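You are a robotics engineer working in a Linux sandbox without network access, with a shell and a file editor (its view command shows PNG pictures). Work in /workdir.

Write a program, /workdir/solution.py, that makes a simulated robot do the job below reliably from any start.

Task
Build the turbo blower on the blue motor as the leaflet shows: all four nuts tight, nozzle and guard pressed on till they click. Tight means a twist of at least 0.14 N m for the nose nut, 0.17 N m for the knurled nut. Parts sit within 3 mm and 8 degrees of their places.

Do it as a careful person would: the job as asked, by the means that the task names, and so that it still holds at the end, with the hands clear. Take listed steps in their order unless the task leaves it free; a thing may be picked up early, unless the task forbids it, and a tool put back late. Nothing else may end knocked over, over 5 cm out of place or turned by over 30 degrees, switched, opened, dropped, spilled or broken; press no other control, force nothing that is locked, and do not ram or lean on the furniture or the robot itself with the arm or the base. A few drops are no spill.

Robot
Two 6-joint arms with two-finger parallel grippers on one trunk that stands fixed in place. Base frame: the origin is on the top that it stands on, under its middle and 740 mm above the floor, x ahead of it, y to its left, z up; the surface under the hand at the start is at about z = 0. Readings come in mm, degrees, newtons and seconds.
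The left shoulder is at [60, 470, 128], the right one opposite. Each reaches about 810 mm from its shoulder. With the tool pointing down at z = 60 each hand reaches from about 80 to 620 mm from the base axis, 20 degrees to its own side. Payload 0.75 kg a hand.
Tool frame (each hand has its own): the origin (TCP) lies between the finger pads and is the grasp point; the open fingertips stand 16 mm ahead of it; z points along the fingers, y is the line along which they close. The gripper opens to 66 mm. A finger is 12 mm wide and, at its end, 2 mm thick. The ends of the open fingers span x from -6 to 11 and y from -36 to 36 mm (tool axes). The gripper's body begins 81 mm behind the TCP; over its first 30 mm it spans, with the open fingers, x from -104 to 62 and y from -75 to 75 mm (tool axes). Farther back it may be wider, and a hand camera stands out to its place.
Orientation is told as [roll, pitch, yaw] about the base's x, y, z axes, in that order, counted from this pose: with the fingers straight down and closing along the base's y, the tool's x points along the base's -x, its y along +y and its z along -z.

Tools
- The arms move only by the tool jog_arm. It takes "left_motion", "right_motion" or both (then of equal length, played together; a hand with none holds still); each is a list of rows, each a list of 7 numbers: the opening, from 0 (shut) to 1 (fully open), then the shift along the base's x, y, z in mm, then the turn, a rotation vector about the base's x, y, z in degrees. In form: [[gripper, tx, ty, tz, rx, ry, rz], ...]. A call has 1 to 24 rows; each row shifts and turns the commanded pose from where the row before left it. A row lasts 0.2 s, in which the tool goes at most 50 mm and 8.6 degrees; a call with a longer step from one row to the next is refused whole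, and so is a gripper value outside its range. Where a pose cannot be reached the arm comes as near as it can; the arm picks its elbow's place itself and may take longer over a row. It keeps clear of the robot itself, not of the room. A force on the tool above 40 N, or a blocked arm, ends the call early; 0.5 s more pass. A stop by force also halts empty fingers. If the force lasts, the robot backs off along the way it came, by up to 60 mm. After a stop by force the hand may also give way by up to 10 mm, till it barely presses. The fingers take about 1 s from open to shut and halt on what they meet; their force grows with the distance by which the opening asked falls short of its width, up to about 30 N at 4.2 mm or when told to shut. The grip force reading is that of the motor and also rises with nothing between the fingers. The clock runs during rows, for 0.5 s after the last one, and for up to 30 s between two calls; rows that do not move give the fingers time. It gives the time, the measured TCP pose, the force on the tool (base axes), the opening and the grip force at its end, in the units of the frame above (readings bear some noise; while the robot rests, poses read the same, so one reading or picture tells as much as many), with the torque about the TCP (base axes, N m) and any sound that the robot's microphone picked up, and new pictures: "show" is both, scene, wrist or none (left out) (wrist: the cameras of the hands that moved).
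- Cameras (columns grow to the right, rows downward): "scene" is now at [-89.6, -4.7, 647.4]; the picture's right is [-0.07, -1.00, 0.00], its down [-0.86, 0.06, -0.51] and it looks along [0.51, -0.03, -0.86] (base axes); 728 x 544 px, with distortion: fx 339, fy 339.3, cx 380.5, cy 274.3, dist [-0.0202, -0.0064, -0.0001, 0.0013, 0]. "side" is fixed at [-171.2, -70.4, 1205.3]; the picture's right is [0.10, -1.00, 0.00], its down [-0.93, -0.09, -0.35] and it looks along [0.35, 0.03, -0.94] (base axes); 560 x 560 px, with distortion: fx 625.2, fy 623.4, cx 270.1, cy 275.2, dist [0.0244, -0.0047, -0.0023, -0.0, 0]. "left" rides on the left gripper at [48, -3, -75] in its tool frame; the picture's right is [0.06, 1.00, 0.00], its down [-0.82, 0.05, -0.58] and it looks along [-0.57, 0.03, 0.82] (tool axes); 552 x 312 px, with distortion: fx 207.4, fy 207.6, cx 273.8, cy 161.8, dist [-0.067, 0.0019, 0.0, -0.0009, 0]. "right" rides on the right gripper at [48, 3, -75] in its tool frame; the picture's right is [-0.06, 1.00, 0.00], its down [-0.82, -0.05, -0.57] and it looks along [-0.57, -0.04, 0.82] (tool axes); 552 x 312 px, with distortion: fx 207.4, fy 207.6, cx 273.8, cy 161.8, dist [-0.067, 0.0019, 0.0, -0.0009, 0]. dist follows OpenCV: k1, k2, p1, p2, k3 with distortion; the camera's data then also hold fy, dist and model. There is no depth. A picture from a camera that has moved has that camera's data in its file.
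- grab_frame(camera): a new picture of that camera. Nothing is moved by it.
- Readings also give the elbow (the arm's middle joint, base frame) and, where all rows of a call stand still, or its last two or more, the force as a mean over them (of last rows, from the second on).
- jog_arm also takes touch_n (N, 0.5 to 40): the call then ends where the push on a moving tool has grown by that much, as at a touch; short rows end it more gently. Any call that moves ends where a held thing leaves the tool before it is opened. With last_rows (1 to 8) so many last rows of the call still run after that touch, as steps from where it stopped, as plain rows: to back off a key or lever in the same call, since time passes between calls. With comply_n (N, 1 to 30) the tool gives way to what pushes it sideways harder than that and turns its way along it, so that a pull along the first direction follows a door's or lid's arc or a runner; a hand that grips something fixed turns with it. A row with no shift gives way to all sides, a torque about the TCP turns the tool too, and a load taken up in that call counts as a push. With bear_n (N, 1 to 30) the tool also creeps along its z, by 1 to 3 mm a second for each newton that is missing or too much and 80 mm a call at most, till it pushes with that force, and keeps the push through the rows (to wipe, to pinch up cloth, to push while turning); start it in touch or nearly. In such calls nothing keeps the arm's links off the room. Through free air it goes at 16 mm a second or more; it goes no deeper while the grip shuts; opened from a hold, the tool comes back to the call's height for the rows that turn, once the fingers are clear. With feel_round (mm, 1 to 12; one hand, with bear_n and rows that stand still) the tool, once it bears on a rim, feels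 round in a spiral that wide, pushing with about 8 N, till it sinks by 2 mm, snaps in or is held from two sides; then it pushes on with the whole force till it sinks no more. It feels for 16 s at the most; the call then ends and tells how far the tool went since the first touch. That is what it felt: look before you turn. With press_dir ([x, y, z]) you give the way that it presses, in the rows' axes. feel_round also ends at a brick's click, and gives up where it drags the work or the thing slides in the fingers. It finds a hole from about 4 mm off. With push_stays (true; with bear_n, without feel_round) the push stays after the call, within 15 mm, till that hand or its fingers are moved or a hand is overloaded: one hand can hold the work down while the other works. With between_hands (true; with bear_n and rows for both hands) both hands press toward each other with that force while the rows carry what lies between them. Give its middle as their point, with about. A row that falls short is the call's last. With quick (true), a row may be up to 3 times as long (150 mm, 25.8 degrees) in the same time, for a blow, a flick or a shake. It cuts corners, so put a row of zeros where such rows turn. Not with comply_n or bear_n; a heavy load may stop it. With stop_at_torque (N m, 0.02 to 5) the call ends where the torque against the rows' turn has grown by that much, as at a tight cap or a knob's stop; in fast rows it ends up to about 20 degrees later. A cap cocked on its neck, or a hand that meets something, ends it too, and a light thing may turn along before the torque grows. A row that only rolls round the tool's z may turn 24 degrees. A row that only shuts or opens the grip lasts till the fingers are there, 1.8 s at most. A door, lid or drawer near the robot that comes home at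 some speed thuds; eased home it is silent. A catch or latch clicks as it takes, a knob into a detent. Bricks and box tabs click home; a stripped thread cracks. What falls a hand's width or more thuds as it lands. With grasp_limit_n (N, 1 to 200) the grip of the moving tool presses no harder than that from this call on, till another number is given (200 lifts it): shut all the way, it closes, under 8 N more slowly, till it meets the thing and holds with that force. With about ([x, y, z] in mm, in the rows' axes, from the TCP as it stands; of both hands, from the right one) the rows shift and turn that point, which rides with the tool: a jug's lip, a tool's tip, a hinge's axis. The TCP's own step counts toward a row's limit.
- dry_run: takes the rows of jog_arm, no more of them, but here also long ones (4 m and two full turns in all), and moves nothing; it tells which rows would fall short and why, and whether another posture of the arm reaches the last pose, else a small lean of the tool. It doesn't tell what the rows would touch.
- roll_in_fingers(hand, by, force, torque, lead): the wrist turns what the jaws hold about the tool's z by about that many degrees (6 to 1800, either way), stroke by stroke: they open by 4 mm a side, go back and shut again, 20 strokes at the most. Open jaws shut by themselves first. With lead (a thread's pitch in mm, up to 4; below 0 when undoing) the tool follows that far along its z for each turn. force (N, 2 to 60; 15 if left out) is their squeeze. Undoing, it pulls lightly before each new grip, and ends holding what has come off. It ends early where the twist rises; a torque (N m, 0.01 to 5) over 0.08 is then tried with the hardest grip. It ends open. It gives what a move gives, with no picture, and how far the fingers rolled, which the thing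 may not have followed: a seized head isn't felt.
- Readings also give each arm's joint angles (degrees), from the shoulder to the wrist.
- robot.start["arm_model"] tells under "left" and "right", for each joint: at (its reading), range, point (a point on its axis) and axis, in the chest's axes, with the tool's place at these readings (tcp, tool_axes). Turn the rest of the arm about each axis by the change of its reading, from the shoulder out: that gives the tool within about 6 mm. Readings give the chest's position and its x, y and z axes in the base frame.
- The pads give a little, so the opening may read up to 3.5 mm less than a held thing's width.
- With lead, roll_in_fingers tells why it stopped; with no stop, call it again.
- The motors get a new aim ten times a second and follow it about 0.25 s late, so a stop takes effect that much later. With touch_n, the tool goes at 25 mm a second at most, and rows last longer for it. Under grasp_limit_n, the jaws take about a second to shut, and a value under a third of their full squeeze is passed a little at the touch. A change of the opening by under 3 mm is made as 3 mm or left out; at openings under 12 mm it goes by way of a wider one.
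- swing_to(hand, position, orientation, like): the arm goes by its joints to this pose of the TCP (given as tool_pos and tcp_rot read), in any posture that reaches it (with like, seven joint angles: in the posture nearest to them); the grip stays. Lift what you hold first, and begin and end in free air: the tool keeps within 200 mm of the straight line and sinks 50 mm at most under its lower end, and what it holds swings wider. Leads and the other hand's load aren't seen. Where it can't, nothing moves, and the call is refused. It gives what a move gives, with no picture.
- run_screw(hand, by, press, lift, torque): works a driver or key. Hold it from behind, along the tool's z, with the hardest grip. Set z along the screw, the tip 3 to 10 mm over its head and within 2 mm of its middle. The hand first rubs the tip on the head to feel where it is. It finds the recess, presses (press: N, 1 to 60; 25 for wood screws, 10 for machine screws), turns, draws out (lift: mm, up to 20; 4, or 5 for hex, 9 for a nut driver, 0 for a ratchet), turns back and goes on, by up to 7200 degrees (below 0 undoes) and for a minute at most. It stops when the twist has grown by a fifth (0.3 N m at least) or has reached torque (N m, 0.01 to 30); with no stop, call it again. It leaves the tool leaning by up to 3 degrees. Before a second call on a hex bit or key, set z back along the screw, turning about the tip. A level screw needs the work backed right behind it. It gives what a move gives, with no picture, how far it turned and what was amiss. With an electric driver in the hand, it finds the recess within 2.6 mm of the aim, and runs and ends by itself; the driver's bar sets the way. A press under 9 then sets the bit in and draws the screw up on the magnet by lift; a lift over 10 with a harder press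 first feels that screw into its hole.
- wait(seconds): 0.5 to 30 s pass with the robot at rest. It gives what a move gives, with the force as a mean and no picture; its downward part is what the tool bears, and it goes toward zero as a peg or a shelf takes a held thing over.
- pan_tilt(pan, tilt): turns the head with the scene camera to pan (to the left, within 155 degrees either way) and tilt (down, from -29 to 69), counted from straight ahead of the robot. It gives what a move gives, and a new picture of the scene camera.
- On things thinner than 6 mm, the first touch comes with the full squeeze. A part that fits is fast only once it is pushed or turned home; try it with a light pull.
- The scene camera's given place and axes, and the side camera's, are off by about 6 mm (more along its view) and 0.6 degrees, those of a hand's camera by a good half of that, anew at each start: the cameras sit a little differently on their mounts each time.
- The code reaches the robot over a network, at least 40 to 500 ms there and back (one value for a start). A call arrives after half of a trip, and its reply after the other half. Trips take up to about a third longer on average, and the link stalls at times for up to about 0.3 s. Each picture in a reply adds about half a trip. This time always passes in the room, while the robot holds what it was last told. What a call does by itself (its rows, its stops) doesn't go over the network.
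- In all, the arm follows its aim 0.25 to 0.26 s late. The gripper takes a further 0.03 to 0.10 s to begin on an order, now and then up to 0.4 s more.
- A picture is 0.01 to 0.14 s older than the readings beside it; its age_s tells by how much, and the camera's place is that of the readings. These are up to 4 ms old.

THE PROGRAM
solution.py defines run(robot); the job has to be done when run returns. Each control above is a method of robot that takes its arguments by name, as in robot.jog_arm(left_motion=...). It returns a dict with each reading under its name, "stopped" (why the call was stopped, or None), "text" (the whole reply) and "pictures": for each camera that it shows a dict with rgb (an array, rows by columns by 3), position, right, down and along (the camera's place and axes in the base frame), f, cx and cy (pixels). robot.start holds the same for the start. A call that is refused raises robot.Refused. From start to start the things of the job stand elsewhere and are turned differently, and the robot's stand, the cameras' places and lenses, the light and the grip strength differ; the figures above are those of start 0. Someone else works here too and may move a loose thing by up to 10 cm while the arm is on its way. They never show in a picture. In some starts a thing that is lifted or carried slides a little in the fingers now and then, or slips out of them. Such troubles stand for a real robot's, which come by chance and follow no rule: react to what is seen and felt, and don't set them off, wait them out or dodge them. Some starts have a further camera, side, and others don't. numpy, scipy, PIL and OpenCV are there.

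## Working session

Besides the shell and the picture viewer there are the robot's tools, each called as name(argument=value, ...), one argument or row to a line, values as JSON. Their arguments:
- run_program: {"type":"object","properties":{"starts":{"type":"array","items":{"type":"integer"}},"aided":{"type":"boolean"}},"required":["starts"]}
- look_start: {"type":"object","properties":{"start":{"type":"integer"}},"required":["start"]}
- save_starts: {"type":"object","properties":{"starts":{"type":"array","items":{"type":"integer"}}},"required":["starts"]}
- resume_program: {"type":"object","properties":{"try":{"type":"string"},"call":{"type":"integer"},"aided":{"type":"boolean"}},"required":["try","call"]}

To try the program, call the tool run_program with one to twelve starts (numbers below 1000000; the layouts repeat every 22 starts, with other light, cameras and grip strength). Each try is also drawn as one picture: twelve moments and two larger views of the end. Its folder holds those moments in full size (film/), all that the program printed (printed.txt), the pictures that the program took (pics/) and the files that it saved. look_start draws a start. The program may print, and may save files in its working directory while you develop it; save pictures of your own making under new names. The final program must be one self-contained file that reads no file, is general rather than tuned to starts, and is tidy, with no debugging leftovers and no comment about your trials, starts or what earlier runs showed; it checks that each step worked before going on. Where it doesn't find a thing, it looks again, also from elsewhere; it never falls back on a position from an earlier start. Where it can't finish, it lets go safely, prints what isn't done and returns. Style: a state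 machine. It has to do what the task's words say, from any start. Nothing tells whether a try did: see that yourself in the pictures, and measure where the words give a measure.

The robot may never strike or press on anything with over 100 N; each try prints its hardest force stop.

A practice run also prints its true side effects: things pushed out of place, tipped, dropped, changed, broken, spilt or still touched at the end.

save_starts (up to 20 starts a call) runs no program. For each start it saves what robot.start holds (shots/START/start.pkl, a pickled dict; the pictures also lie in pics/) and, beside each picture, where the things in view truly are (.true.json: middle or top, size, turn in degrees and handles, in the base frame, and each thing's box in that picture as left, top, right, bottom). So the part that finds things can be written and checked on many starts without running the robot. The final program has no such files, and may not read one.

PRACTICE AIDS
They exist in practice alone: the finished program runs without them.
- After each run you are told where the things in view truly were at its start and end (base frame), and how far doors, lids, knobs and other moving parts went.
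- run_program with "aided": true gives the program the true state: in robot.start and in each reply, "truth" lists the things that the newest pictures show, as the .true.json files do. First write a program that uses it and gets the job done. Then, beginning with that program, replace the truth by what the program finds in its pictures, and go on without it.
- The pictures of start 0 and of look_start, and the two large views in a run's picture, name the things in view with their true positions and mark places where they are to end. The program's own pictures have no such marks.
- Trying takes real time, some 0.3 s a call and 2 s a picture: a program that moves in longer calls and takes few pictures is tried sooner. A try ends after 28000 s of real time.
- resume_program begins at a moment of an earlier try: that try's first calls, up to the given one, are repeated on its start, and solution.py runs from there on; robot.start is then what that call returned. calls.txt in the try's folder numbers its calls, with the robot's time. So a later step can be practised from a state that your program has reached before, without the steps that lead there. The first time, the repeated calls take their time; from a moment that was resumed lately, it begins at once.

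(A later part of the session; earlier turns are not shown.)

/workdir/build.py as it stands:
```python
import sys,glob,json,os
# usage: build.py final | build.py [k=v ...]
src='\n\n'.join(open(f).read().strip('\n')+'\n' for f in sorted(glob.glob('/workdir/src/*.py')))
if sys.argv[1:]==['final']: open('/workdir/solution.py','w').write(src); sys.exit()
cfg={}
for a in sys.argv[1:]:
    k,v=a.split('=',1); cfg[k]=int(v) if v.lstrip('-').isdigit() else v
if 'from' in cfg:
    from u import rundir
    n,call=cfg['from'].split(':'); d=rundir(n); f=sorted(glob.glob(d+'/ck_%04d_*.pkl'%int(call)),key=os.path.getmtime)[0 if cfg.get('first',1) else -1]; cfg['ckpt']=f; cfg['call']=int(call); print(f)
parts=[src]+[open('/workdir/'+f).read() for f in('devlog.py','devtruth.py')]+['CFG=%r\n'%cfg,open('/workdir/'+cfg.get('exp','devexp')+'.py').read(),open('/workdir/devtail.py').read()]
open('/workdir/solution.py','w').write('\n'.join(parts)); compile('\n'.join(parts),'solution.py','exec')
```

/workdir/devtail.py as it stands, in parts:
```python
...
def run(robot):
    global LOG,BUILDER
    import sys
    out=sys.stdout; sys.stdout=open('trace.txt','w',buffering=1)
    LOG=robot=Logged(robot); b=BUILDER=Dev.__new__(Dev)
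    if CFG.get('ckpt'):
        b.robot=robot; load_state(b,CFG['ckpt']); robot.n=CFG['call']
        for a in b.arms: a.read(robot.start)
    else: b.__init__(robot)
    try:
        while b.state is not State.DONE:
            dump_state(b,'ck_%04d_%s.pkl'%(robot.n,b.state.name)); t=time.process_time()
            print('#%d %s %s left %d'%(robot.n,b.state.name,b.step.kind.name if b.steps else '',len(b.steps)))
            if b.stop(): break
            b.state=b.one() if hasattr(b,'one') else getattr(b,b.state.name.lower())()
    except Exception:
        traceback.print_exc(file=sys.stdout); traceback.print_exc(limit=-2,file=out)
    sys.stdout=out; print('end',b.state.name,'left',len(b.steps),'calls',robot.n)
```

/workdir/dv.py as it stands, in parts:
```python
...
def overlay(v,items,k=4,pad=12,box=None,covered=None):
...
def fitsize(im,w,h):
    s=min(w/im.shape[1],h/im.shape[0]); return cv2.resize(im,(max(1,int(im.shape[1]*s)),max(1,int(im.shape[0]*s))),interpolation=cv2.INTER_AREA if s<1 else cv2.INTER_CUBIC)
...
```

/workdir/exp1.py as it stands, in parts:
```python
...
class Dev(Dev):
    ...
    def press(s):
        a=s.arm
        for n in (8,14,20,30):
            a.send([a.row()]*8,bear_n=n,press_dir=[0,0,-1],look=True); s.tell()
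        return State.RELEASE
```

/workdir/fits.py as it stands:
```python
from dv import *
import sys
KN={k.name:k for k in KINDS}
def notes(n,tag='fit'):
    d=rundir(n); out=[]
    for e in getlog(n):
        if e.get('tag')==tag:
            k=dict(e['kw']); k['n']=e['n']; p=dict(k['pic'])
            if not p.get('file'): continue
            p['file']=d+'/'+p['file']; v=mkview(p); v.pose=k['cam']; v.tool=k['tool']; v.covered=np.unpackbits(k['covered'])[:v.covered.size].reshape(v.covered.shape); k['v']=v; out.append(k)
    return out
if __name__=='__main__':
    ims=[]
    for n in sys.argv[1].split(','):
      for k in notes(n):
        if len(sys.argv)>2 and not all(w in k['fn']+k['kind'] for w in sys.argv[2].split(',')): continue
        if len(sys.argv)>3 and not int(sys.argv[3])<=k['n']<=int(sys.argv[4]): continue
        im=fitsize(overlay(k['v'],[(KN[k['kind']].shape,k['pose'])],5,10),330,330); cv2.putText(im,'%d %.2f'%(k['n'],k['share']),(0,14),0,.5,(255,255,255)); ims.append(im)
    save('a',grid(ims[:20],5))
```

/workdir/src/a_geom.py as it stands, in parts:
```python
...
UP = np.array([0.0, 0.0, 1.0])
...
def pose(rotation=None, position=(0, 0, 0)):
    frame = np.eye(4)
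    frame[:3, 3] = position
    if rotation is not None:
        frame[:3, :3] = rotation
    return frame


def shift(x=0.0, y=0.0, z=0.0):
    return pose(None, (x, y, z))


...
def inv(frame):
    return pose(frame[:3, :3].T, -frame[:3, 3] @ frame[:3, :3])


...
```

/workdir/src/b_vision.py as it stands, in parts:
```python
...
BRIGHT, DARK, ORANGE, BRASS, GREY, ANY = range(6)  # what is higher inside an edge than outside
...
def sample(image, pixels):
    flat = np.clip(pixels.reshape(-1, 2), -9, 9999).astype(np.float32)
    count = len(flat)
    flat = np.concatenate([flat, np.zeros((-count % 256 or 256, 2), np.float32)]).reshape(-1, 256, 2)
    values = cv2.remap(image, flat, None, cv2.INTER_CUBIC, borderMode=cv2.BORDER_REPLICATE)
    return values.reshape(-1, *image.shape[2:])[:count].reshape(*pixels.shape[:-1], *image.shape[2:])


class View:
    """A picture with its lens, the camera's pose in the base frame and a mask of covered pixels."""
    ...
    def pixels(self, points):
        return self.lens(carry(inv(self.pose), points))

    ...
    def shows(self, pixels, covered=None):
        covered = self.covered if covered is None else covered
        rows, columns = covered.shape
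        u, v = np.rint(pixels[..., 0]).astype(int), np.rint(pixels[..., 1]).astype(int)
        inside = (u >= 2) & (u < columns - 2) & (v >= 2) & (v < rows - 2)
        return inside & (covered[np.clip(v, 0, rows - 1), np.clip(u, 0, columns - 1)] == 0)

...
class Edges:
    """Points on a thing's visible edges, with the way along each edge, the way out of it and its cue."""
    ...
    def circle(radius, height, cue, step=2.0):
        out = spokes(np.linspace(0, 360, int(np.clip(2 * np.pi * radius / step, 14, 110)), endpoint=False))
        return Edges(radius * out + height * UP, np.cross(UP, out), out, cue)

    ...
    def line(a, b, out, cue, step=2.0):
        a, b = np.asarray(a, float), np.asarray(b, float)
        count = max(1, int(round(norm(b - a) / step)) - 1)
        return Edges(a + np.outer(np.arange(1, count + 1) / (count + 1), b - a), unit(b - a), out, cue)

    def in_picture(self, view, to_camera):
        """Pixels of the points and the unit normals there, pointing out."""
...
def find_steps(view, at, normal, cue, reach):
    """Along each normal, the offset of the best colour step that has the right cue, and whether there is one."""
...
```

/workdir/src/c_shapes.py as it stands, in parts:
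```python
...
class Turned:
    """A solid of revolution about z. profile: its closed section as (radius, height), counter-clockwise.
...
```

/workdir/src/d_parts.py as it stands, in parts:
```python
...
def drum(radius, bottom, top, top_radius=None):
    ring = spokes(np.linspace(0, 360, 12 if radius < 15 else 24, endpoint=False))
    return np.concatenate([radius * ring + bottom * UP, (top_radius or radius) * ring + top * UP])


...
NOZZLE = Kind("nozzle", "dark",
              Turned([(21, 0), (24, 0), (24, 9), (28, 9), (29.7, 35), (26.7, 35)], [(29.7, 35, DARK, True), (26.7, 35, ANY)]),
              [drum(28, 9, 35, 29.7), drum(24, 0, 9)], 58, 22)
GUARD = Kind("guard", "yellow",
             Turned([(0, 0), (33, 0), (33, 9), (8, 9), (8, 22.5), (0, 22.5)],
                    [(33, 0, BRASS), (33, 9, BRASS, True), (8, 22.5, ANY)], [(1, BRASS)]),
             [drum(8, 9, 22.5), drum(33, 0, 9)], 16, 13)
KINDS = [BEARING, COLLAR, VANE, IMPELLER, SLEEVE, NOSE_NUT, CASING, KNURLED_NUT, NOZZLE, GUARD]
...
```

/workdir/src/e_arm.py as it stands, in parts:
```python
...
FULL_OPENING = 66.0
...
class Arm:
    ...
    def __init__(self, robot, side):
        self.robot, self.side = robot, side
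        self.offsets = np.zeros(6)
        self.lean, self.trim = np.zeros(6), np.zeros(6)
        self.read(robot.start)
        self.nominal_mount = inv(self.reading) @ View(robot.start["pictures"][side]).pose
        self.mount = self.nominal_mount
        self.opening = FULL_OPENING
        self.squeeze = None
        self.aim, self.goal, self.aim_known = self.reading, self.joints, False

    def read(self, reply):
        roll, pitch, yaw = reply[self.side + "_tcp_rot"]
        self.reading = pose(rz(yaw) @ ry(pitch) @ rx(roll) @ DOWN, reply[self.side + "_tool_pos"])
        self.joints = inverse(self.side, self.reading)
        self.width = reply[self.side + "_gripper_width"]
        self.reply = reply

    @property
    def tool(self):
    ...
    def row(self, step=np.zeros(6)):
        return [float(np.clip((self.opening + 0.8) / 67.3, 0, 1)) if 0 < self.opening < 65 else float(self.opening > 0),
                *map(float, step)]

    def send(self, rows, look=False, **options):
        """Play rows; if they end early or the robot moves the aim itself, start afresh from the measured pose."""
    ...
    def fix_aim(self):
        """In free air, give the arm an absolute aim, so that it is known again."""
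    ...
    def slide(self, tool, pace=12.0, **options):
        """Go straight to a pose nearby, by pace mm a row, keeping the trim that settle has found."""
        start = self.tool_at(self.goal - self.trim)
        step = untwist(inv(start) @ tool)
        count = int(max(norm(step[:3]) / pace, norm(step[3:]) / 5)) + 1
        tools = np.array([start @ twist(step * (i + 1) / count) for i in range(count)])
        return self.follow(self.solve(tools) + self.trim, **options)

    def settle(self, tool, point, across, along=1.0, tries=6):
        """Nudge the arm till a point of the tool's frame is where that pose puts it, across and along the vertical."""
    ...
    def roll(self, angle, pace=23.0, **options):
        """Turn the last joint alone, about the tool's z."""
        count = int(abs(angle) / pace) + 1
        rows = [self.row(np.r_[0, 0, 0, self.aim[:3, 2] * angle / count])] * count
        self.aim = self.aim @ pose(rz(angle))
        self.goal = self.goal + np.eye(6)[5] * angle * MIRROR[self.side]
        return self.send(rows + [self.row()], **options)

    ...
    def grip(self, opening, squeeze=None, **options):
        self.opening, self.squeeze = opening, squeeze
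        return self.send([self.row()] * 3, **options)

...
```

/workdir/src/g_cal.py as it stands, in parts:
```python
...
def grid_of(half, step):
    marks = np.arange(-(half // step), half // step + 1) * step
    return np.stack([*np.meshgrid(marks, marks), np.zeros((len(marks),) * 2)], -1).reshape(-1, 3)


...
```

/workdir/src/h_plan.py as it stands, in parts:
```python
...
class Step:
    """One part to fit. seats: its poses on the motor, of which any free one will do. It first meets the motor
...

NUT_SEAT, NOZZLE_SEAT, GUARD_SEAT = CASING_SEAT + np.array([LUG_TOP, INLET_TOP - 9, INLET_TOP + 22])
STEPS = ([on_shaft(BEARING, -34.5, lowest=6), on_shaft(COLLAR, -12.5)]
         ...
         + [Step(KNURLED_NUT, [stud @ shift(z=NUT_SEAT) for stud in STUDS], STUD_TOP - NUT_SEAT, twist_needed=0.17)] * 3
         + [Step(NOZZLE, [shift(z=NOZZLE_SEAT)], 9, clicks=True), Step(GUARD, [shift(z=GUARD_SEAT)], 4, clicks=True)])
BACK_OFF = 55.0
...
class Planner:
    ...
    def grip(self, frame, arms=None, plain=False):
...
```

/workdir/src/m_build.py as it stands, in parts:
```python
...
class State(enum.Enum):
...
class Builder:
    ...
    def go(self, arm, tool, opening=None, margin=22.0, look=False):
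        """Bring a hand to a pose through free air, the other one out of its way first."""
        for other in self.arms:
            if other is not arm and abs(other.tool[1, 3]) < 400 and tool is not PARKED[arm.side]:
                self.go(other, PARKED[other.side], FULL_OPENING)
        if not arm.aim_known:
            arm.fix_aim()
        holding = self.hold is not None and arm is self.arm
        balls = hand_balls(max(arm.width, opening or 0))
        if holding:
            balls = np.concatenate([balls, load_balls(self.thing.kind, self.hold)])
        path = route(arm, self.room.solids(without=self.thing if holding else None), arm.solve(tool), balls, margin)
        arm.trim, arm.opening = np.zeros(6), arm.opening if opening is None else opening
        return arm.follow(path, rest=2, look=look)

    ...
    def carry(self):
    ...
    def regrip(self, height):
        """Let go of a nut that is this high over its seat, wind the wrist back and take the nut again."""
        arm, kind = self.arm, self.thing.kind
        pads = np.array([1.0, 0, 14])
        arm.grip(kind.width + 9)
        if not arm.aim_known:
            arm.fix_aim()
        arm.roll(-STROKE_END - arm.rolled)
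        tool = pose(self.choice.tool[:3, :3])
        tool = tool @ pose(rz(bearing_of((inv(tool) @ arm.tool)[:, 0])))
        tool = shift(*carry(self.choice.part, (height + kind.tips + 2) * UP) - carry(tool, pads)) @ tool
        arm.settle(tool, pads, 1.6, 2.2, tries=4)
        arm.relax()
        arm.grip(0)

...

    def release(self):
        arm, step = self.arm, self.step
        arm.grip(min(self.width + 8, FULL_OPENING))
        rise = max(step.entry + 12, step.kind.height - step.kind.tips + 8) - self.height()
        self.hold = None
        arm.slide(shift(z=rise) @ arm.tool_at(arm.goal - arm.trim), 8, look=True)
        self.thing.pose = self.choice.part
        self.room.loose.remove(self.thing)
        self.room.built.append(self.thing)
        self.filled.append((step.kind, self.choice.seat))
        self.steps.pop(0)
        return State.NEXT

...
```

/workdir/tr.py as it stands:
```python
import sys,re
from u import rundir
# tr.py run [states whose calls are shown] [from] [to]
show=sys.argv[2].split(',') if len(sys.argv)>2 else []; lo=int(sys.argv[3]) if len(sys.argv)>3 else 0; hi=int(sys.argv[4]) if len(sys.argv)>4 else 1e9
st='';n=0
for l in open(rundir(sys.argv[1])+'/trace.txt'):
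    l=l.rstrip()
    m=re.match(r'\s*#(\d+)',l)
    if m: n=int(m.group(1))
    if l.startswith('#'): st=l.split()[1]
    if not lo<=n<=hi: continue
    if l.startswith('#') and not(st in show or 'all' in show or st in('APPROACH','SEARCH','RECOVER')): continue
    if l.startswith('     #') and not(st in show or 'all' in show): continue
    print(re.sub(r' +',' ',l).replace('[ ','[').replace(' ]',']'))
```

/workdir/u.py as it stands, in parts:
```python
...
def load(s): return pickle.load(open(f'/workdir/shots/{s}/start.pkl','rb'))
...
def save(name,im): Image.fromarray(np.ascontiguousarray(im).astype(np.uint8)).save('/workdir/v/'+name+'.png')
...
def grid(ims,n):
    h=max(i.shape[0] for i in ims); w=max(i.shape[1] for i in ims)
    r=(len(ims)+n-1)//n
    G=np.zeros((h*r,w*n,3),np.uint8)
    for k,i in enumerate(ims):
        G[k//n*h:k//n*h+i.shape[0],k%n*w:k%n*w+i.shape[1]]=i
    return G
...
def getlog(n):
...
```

```bash
cd /workdir && python tr.py 21_0 INSERT,RELEASE,TIGHTEN,PRESS | cut -c1-260 | head -60; cat runs/021_start0/printed.txt | tail -5
```

```text
#614 PRESS nozzle left 2
 #615 r rows 8 w 58.1 gf 29 F [12. 15. 14.] rel [0.45 0.42 6.37 0.89 -1. -0.02] TRUE [([145.0, 182.0], [320.0, -50.0], -54.0, 1)] {'bear_n': 8, 'press_dir': [0, 0, -1]}
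 [([320.0, -50.0, 164.0], [145.0, 182.0], 1)] {'time_s': 1368.9}
 #616 r rows 8 w 58.1 gf 30 F [9. 13. 20.] rel [0.96 0.46 5.84 1.97 -1.73 -0.08] TRUE [([145.0, 182.0], [320.0, -50.0], -54.0, 2)] {'bear_n': 14, 'press_dir': [0, 0, -1]}
 [([320.0, -50.0, 163.0], [145.0, 182.0], 2)] {'time_s': 1371.4}
 #617 r rows 8 w 58.4 gf 30 F [8. 10. 27.] rel [1.5 1.09 3.92 3.05 -2.37 -0.23] TRUE [([145.0, 180.0], [320.0, -51.0], -54.0, 0)] {'bear_n': 20, 'press_dir': [0, 0, -1]} heard: snap
 [([320.0, -51.0, 163.0], [145.0, 180.0], 0)] {'time_s': 1373.8, 'heard': 'snap'}
 #618 r rows 8 w 57.4 gf 26 F [2. 2. 21.] rel [1.75 1.75 -16.75 3.43 -2.78 -0.09] TRUE [([145.0, 180.0], [320.0, -51.0], -53.0, 0)] {'bear_n': 30, 'press_dir': [0, 0, -1]}
 [([320.0, -51.0, 163.0], [145.0, 180.0], 0)] {'time_s': 1376.3}
#618 RELEASE nozzle left 2
 #619 r rows 3 w 66.1 gf 0 F [2. 2. 5.] rel [-0.79 0.37 -36.99 1.58 -1.42 -0.08]
 #620 r rows 9 w 66.1 gf 0 F [-10. -18. -8.] TRUE [([145.0, 180.0], [320.0, -51.0], -53.0, 0)]
#620 APPROACH guard left 1
 sharpen guard share 0.79 n 111 [1.95 3.35 1.29 -0. -0.08 0.]
 in_hand guard share 0.92 n 106 [-0.13 -0.25 0.59 -0.21 0.03 0.05]
 in_hand guard share 0.90 n 103 [0.03 0.29 0.08 0.2 -0.1 -0.07]
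#631 INSERT guard left 1
 #632 r rows 3 w 14.3 gf 29 F [16. 23. 9.] rel [-1.16 -0.91 5.63 0.53 0.12 0.13]
 #633 r rows 2 w 14.3 gf 30 F [2. 1. -7.] rel [-0.88 0.35 8.84 0.43 0.12 0.13]
 #634 r rows 2 w 14.3 gf 30 F [2. -0. -2.] rel [0.74 0.31 10.14 0.33 0.12 0.13]
 #635 r rows 2 w 14.3 gf 29 F [-1. 0. 2.] rel [0.97 0.32 10.24 0.33 0.12 0.13]
 #636 r rows 2 w 14.3 gf 30 F [-4. -6. -1.] rel [0.79 0.22 10.14 0.33 0.12 0.13]
 #637 r rows 2 w 14.3 gf 30 F [2. 6. 6.] rel [-0.83 -0.7 9.85 0.13 0.13 0.13]
 #638 r rows 2 w 14.3 gf 29 F [-2. -2. -7.] rel [-1.07 1.39 10.33 0.63 0.11 0.02]
 #639 r rows 7 w 14.3 gf 30 F [15. 21. 9.] rel [-0.85 -0.16 -0.75 0.43 0.22 -0.07]
#639 PRESS guard left 1
 #640 r rows 8 w 14.3 gf 30 F [12. 18. 14.] rel [-0.81 -0.03 -1.05 -1.16 0.36 -0.05] TRUE [([174.0, 199.0], [319.0, -51.0], -101.0, 0)] {'bear_n': 8, 'press_dir': [0, 0, -1]}
 [([319.0, -51.0, 186.0], [174.0, 199.0], 0)] {'time_s': 1417.4}
 #641 r rows 8 w 14.3 gf 30 F [11. 14. 20.] rel [-1. -0.41 -1.54 -2.76 0.4 -0.02] TRUE [([173.0, 199.0], [319.0, -51.0], -101.0, 1)] {'bear_n': 14, 'press_dir': [0, 0, -1]}
 [([319.0, -51.0, 186.0], [173.0, 199.0], 1)] {'time_s': 1419.8}
 #642 r rows 8 w 14.7 gf 30 F [10. 14. 27.] rel [-1.39 -1.35 -2.58 -4.56 0.45 0.] TRUE [([173.0, 197.0], [320.0, -51.0], -101.0, 0)] {'bear_n': 20, 'press_dir': [0, 0, -1]} heard: snap
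 [([320.0, -51.0, 185.0], [173.0, 197.0], 0)] {'time_s': 1422.2, 'heard': 'snap'}
 #643 r rows 8 w 15.0 gf 30 F [-7. -11. -10.] rel [-1.27 -1.75 -2.87 -5.66 0.48 0.12] TRUE [([173.0, 197.0], [320.0, -51.0], -101.0, 0)] {'bear_n': 30, 'press_dir': [0, 0, -1]} stopped in row 5 (right hand): the force on the tool passed its limit at 40 N (the 
Traceback (most recent call last):
 File "solution.py", line 1539, in run
 b.state=b.one() if hasattr(b,'one') else getattr(b,b.state.name.lower())()
 ~~~~~~~~~~~~~~~~~~~~~~~~~~~~~~~^^
 File "solution.py", line 1473, in press
 a.send([a.row()]*8,bear_n=n,press_dir=[0,0,-1],look=True); s.tell()
 ~~~~~~^^^^^^^^^^^^^^^^^^^^^^^^^^^^^^^^^^^^^^^^^^^^^^^^^^^
 File "solution.py", line 1515, in _s
 try: return _send(arm,rows,look,**o)
 ~~~~~^^^^^^^^^^^^^^^^^^^
 File "solution.py", line 642, in send
 raise Halted(reason)
<run_path>.Halted: stopped in row 5 (right hand): the force on the tool passed its limit at 40 N (the readings are from after the stop); the commanded pose is now the measured one
                ~~~~~^^^^^^^^^^^^^^^^^^^
  File "solution.py", line 642, in send
    raise Halted(reason)
<run_path>.Halted: stopped in row 5 (right hand): the force on the tool passed its limit at 40 N (the readings are from after the stop); the commanded pose is now the measured one
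end PRESS left 1 calls 643
```

```bash
cd /workdir && python - <<'EOF'
from fits import *
ims=[]
def scan(v,T,label):
    out=[]
    eye=carry(inv(T),v.pose[:3,3])
    for cue,name in((DARK,'dark in'),(BRIGHT,'bright in')):
        best=[]
        for r in np.arange(18,33,.25):
            for z in np.arange(-2,16,.5):
                e=Edges.circle(r,z,cue); at,n=e.in_picture(v,inv(v.pose)@T); o,f=find_steps(v,at,n,e.cue,1.0); ok=v.shows(at)&f
                best.append((np.sum(ok*np.exp(-(o/.35)**2)),r,z))
        best.sort(reverse=True); print(label,name,[(round(a),r,z) for a,r,z in [tuple(map(float,b)) for b in best[:6]]])
N=[k for k in notes('20_0') if k['kind']=='nozzle']
for k in N[:2]: scan(k['v'],k['pose'],k['n'])
for k in notes('21_0'):
    if k['kind']=='guard': ims.append(fitsize(overlay(k['v'],[(KN[k['kind']].shape,k['pose'])],5,15),520,420))
for e in getlog('21_0'):
    if 'r' in e and e['n'] in(620,):
        for p in e['r']['pictures'].values(): ims.append(fitsize(up(rgb(p)[:200,150:400],3),520,420))
s=load(0); ims.append(up(s['pictures']['scene']['rgb'][245:305,545:605],7))
s=load(2); ims.append(up(s['pictures']['left']['rgb'],.94))
save('a',grid(ims,3))
EOF
```

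```text
601 dark in [(22, 28.25, 10.5), (20, 28.5, 12.5), (20, 28.25, 10.0), (20, 28.25, 11.0), (20, 28.5, 12.0), (20, 28.75, 14.0)]
601 bright in [(18, 21.0, 1.5), (18, 21.25, 1.0), (17, 21.0, 2.0), (17, 21.75, -0.5), (17, 22.0, -1.5), (16, 21.5, 0.0)]
610 dark in [(18, 28.25, 11.0), (16, 28.25, 11.5), (16, 28.5, 12.5), (16, 27.75, 7.5), (16, 28.0, 9.5), (16, 27.75, 8.0)]
610 bright in [(36, 21.25, 1.5), (35, 21.5, 1.0), (28, 21.0, 2.0), (28, 21.5, 0.5), (26, 21.75, 0.5), (24, 21.75, 0.0)]
```

View /workdir/v/a.png

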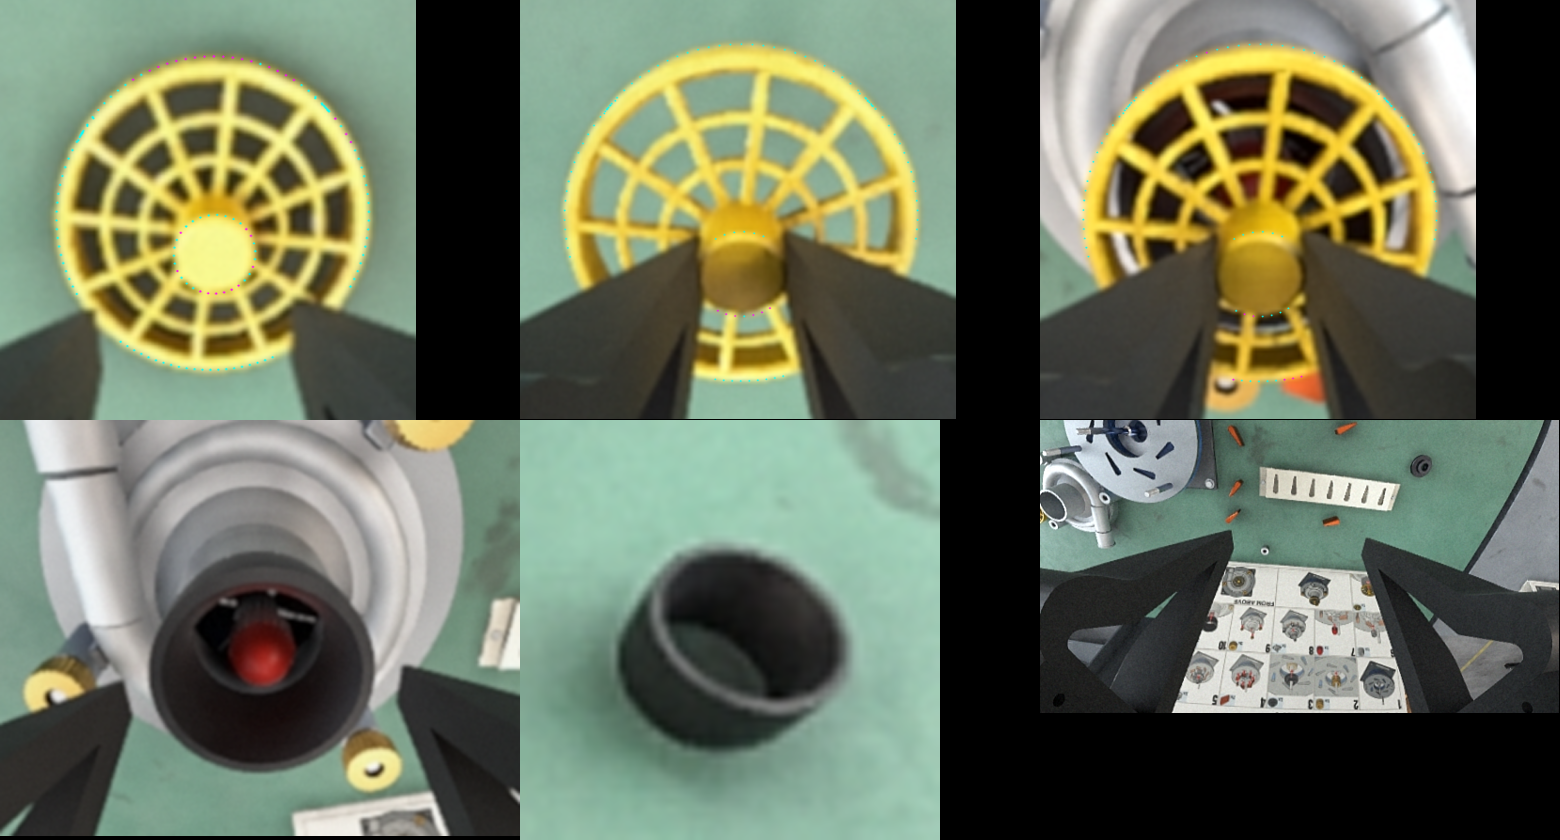

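```bash
cd /workdir && python - <<'EOF'
s=open('src/d_parts.py').read()
s=s.replace('''Turned([(21, 0), (24, 0), (24, 9), (28, 9), (29.7, 35), (26.7, 35)], [(29.7, 35, DARK, True), (26.7, 35, ANY)]),''',
'''Turned([(21.6, 0), (24, 0), (24, 9.5), (28.1, 9.5), (29.7, 35), (26.7, 35)],
                     [(29.7, 35, DARK, True), (26.7, 35, DARK), (28.1, 9.5, DARK, True), (21.6, 0.3, ANY)]),''')
s=s.replace('''Turned([(0, 0), (33, 0), (33, 9), (8, 9), (8, 22.5), (0, 22.5)],
                    [(33, 0, BRASS), (33, 9, BRASS, True), (8, 22.5, ANY)], [(1, BRASS)]),
             [drum(8, 9, 22.5), drum(33, 0, 9)], 16, 13)''','''Turned([(0, 0), (33, 0), (33, 9), (7.5, 9), (7.5, 23.6), (0, 23.6)],
                    [(33, 0, BRASS), (33, 9, BRASS, True), (7.5, 23.6, ANY)], [(1, BRASS)]),
             [drum(7.5, 9, 23.6), drum(33, 0, 9)], 15, 13)''')
open('src/d_parts.py','w').write(s)
s=open('src/h_plan.py').read()
s=s.replace("INLET_TOP + 22])","INLET_TOP + 19])").replace("Step(GUARD, [shift(z=GUARD_SEAT)], 4, clicks=True)","Step(GUARD, [shift(z=GUARD_SEAT)], 7, clicks=True)")
open('src/h_plan.py','w').write(s)
s=open('src/e_arm.py').read()
s=s.replace('''        self.opening, self.squeeze = opening, squeeze
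        return self.send''','''        if not self.aim_known:
            self.fix_aim()
        self.opening, self.squeeze = opening, squeeze
        return self.send''')
s=s.replace('''        self.reply = reply
''','''        self.reply = reply
        self.snapped |= "snap" in str(reply.get("heard")) or "click" in str(reply.get("heard"))
''')
s=s.replace('''        self.read(robot.start)
''','''        self.snapped = False
        self.read(robot.start)
''')
open('src/e_arm.py','w').write(s)
s=open('src/m_build.py').read()
s=s.replace('''        if not arm.aim_known:
            arm.fix_aim()
        arm.roll(-STROKE''','''        arm.roll(-STROKE''')
s=s.replace('''    def release(self):''','''    def press(self):
        """Push a part home till it snaps: the guard by its knob, the nozzle with the fingers wedged in its mouth."""
        arm, seat = self.arm, self.choice.part
        if self.thing.kind is NOZZLE and not arm.snapped:
            arm.grip(FULL_OPENING)
            tool = pose(arm.tool[:3, :3])
            tool = shift(*carry(seat, (NOZZLE.height - 2) * UP) - carry(tool, (2, 0, 16))) @ tool
            arm.slide(shift(z=14) @ tool, 6)
            arm.grip(40)
            arm.slide(tool, 4)
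            arm.settle(tool, np.array([2, 0, 16]), 1.5, 3)
            self.hold = inv(shift(z=-7) @ tool) @ seat
        for force in (8, 14, 19, 24, 28, 30):
            if not arm.snapped or 1:
                arm.send([arm.row()] * 8, bear_n=force, press_dir=[0, 0, -1], look=True)
        return State.RELEASE

    def release(self):''')
open('src/m_build.py','w').write(s)
s=open('devtail.py').read()
s=s.replace("for a in b.arms: a.read(robot.start)","for a in b.arms: a.snapped=getattr(a,'snapped',False); a.read(robot.start)")
open('devtail.py','w').write(s)
EOF
python build.py from=20_0:614 until=1
```

```text
/workdir/runs/020_start0/ck_0614_PRESS.pkl
```

resume_program(
  try="runs/020_start0",
  call=614,
  aided=true,
)

```text
start 0: the program ran to its end; ended at 1386 s after 9 calls; force stops 1, the hardest at 40 N; side effects: tb nozzle is still touched; picture: runs/022_start0/film.png
truly, at the start (base frame, mm): foil bearing middle [425.0, 78.0, 11.0], turned -8.0 degrees; thrust collar middle [321.0, 387.0, 8.0], turned 58.0 degrees; small impeller middle [230.0, 233.0, 23.0], turned 158.0 degrees; spacer sleeve middle [196.0, -67.0, 8.0], turned -18.0 degrees; diffuser vane middle [303.0, 62.0, 12.0], turned 120.0 degrees; diffuser vane middle [298.0, 180.0, 12.0], turned 89.0 degrees; diffuser vane middle [221.0, 117.0, 12.0], turned 32.0 degrees; diffuser vane middle [358.0, 457.0, 12.0], turned 52.0 degrees; diffuser vane middle [317.0, 266.0, 12.0], turned 115.0 degrees; diffuser vane middle [288.0, 119.0, 12.0], turned 63.0 degrees; diffuser vane middle [429.0, 279.0, 12.0], turned -137.0 degrees; scroll casing middle [380.0, -275.0, 35.0], turned 177.0 degrees; nose nut middle [131.0, 197.0, 10.0], turned -84.0 degrees; knurled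 nut middle [223.0, -298.0, 9.0], turned -41.0 degrees; knurled nut middle [262.0, -202.0, 9.0], turned -178.0 degrees; knurled nut middle [108.0, -344.0, 9.0], turned 106.0 degrees
truly, at the end (base frame, mm): small impeller middle [320.0, -50.0, 108.0], turned 84.0 degrees; spacer sleeve middle [320.0, -50.0, 138.0], turned -3.0 degrees; diffuser vane middle [145.0, 21.0, 3.0], turned -139.0 degrees; scroll casing middle [316.0, -59.0, 119.0], turned -90.0 degrees; nose nut middle [320.0, -50.0, 158.0], turned -38.0 degrees; knurled nut middle [259.0, 2.0, 131.0], turned -65.0 degrees; knurled nut middle [341.0, -127.0, 131.0], turned 8.0 degrees; knurled nut middle [386.0, -4.0, 131.0], turned -126.0 degrees; inlet nozzle middle [320.0, -51.0, 163.0], turned -52.0 degrees; inlet guard middle [513.0, -438.0, 12.0], turned 110.0 degrees; leaflet middle [616.0, 192.0, 133.0], turned -84.0 degrees
Traceback (most recent call last):
  File "solution.py", line 1536, in _s
    try: return _send(arm,rows,look,**o)
                ~~~~~^^^^^^^^^^^^^^^^^^^
  File "solution.py", line 645, in send
    raise Halted(reason)
<run_path>.Halted: stopped in row 5 (right hand): the force on the tool passed its limit at 40 N (the readings are from after the stop); the commanded pose is now the measured one
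end PRESS left 2 calls 623
```

```bash
cd /workdir && python tr.py 22_0 INSERT,RELEASE,TIGHTEN,PRESS | cut -c1-260 | head -30
```

```text
#614 PRESS nozzle left 2
 #615 r rows 3 w 66.1 gf 0 F [-6. -11. -7.] rel [0.24 -0.26 7.06 0.5 -0.68 0.07]
 #616 r rows 6 w 66.1 gf 0 F [-5. -9. -8.] rel [-1.61 -0.63 29.67 0.8 -0.89 -0.03]
 #617 r rows 3 w 39.9 gf 0 F [7. 10. 5.] rel [-1.44 0. 29.88 1. -1. -0.03]
 #618 r rows 5 w 39.9 gf 0 F [10. 16. 6.] rel [-1.63 0.79 12.37 0.7 -0.89 0.07]
 #619 r rows 8 w 38.8 gf 0 F [11. 16. 14.] rel [0.34 0.61 0.26 0.98 -0.83 0.04] TRUE [([146.0, 181.0], [320.0, -50.0], -53.0, 0)] {'bear_n': 8, 'press_dir': [0, 0, -1]}
 #620 r rows 8 w 38.1 gf 0 F [7. 10. 17.] rel [0.68 1.08 -1.15 2.15 -1.57 -0.11] TRUE [([145.0, 182.0], [319.0, -50.0], -52.0, 2)] {'bear_n': 14, 'press_dir': [0, 0, -1]}
 #621 r rows 8 w 38.1 gf 0 F [9. 13. 26.] rel [2.07 2.15 -1.63 3.32 -2.51 -0.13] TRUE [([145.0, 180.0], [320.0, -51.0], -52.0, 0)] {'bear_n': 19, 'press_dir': [0, 0, -1]} heard: snap
 #622 r rows 8 w 38.1 gf 0 F [8. 12. 32.] rel [2.58 2.95 -2.25 4. -2.93 -0.18] TRUE [([145.0, 180.0], [320.0, -51.0], -52.0, 0)] {'bear_n': 24, 'press_dir': [0, 0, -1]}
 #623 r rows 8 w 37.4 gf 0 F [-3. -4. -8.] rel [2.64 3.41 -2.3 4.49 -3.15 -0.15] TRUE [([145.0, 180.0], [320.0, -51.0], -52.0, 0)] {'bear_n': 28, 'press_dir': [0, 0, -1]} stopped in row 5 (right hand): the force on the tool passed its limit at 40 N (the readin
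Traceback (most recent call last):
 File "solution.py", line 1560, in run
 b.state=b.one() if hasattr(b,'one') else getattr(b,b.state.name.lower())()
 ~~~~~~~~~~~~~~~~~~~~~~~~~~~~~~~^^
 File "solution.py", line 1434, in press
 arm.send([arm.row()] * 8, bear_n=force, press_dir=[0, 0, -1], look=True)
 ~~~~~~~~^^^^^^^^^^^^^^^^^^^^^^^^^^^^^^^^^^^^^^^^^^^^^^^^^^^^^^^^^^^^^^^^
 File "solution.py", line 1536, in _s
 try: return _send(arm,rows,look,**o)
 ~~~~~^^^^^^^^^^^^^^^^^^^
 File "solution.py", line 645, in send
 raise Halted(reason)
<run_path>.Halted: stopped in row 5 (right hand): the force on the tool passed its limit at 40 N (the readings are from after the stop); the commanded pose is now the measured one
```

```bash
cd /workdir
python - <<'EOF'
from dv import *
import json
print(json.load(open('shots/0/pics/'+[f for f in os.listdir('shots/0/pics') if 'scene.true' in f][0]))['things'][0])
ims=[]
for s in (0,3,7,12,17,25):
    p=load(s)['pictures']['scene']; v=View(p); c=cv2.GaussianBlur(v.colour,(0,0),.6)
    pts=v.pixels(grid_of(400,20)*(0.5,1,0)+(300,0,0)); t=np.median(sample(c,pts),0)
    lg=np.log((c+.03)/(t+.03)); u=lg[...,0]-lg[...,1]; w=lg[...,2]-lg[...,1]; l=lg[...,1]
    print(s,t)
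    f=np.stack([u*300+60,l*100+128,w*150+128],-1).clip(0,255)
    ims+=[up(p['rgb'][150:400,90:640],1.45),up(f[150:400,90:640].astype(np.uint8),1.45)]
save('a',grid(ims[:8],2))
EOF
```

```text
{'name': 'foil bearing', 'centre': [425.0, 78.0, 11.0], 'size': [26.0, 26.0, 22.0], 'yaw': -8.0, 'tilt': 0, 'foot_top_z': [0.0, 22.0], 'box': [325, 224, 336, 238]}
0 [0.55 0.69 0.61]
3 [0.54 0.63 0.52]
7 [0.41 0.55 0.49]
12 [0.5  0.67 0.6 ]
17 [0.43 0.56 0.49]
25 [0.5  0.67 0.59]
```

View /workdir/v/a.png

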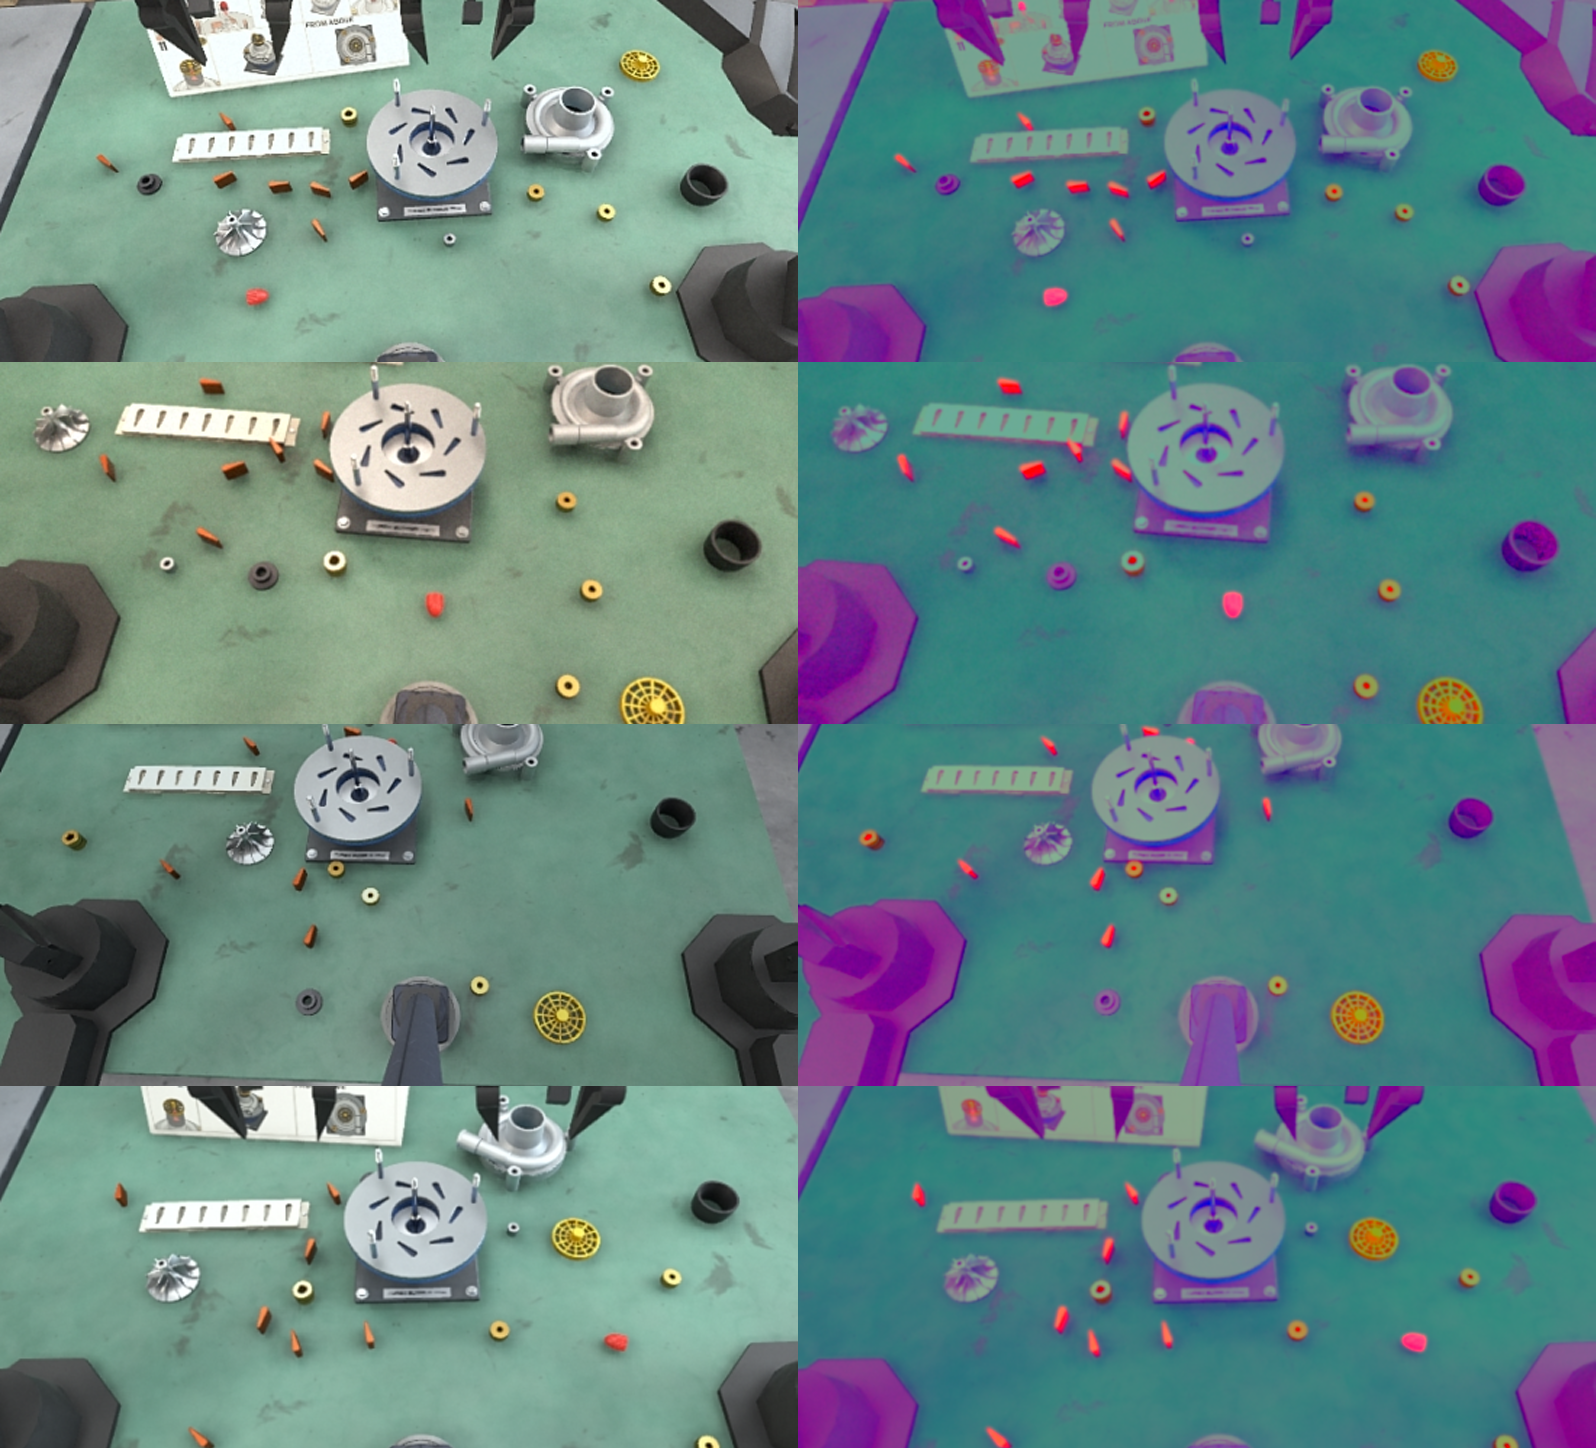

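```bash
cd /workdir && cat > col1.py <<'EOF'
from dv import *
import json,collections
def feats(v):
    c=cv2.GaussianBlur(v.colour,(0,0),.6); g=(c[...,1]>1.1*c[...,0])&(c[...,1]>c[...,2])&(c[...,1]>.15)
    t=np.median(c[g],0); lg=np.log((c+.03)/(t+.03)); return lg[...,0]-lg[...,1],lg[...,2]-lg[...,1],lg[...,1],t
def boxes(s,cam):
    return json.load(open(glob.glob(f'shots/{s}/pics/*{cam}.true.json')[0]))['things']
if __name__=='__main__':
    col={'foil bearing':(255,255,0),'knurled nut':(255,200,120),'diffuser vane':(255,100,0),'nose nut':(255,0,255),'thrust collar':(80,80,255),'small impeller':(255,255,255),'spacer sleeve':(0,255,255),'scroll casing':(160,160,160),'inlet guard':(0,255,0),'inlet nozzle':(0,0,255)}
    A=np.zeros((700,800,3),np.uint8); B=A.copy(); tiles=collections.defaultdict(list); rng=np.random.default_rng(0)
    for s in range(40):
        for cam in('scene','left','right'):
            p=load(s)['pictures'][cam]; v=View(p); u,w,l,t=feats(v)
            for th in boxes(s,cam):
                if th['name'] not in col: continue
                x0,y0,x1,y1=th['box']; x0=max(x0,0);y0=max(y0,0)
                U,W,L=[a[y0:y1,x0:x1].ravel() for a in(u,w,l)]
                if len(U)<9: continue
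                if cam!='scene': tiles[th['name']].append(cv2.resize(p['rgb'][max(y0-3,0):y1+3,max(x0-3,0):x1+3],(80,80),interpolation=cv2.INTER_CUBIC))
                for i in rng.integers(len(U),size=12 if 'vane' in th['name'] else 50):
                    cv2.circle(A,(int(100+U[i]*330),int(200-W[i]*330)),0,col[th['name']]); cv2.circle(B,(int(100+U[i]*330),int(200-L[i]*200)),0,col[th['name']])
    for M in(A,B):
        for k in range(0,9): cv2.line(M,(100+int(k*.25*330),0),(100+int(k*.25*330),8),(255,255,255))
        for k in range(-2,7): cv2.line(M,(0,200+int(k*.25*330)),(8,200+int(k*.25*330)),(255,255,255))
    rows=[np.hstack((tiles[k][::max(1,len(tiles[k])//20)]+[np.zeros((80,80,3),np.uint8)]*20)[:20]) for k in('foil bearing','knurled nut','spacer sleeve','thrust collar','small impeller','nose nut','diffuser vane')]
    save('a',np.vstack([np.hstack([A,B])]+rows))
EOF
python col1.py
```

```text
Traceback (most recent call last):
  File "/workdir/col1.py", line 16, in <module>
    x0,y0,x1,y1=th['box']; x0=max(x0,0);y0=max(y0,0)
                ~~^^^^^^^
KeyError: 'box'
```

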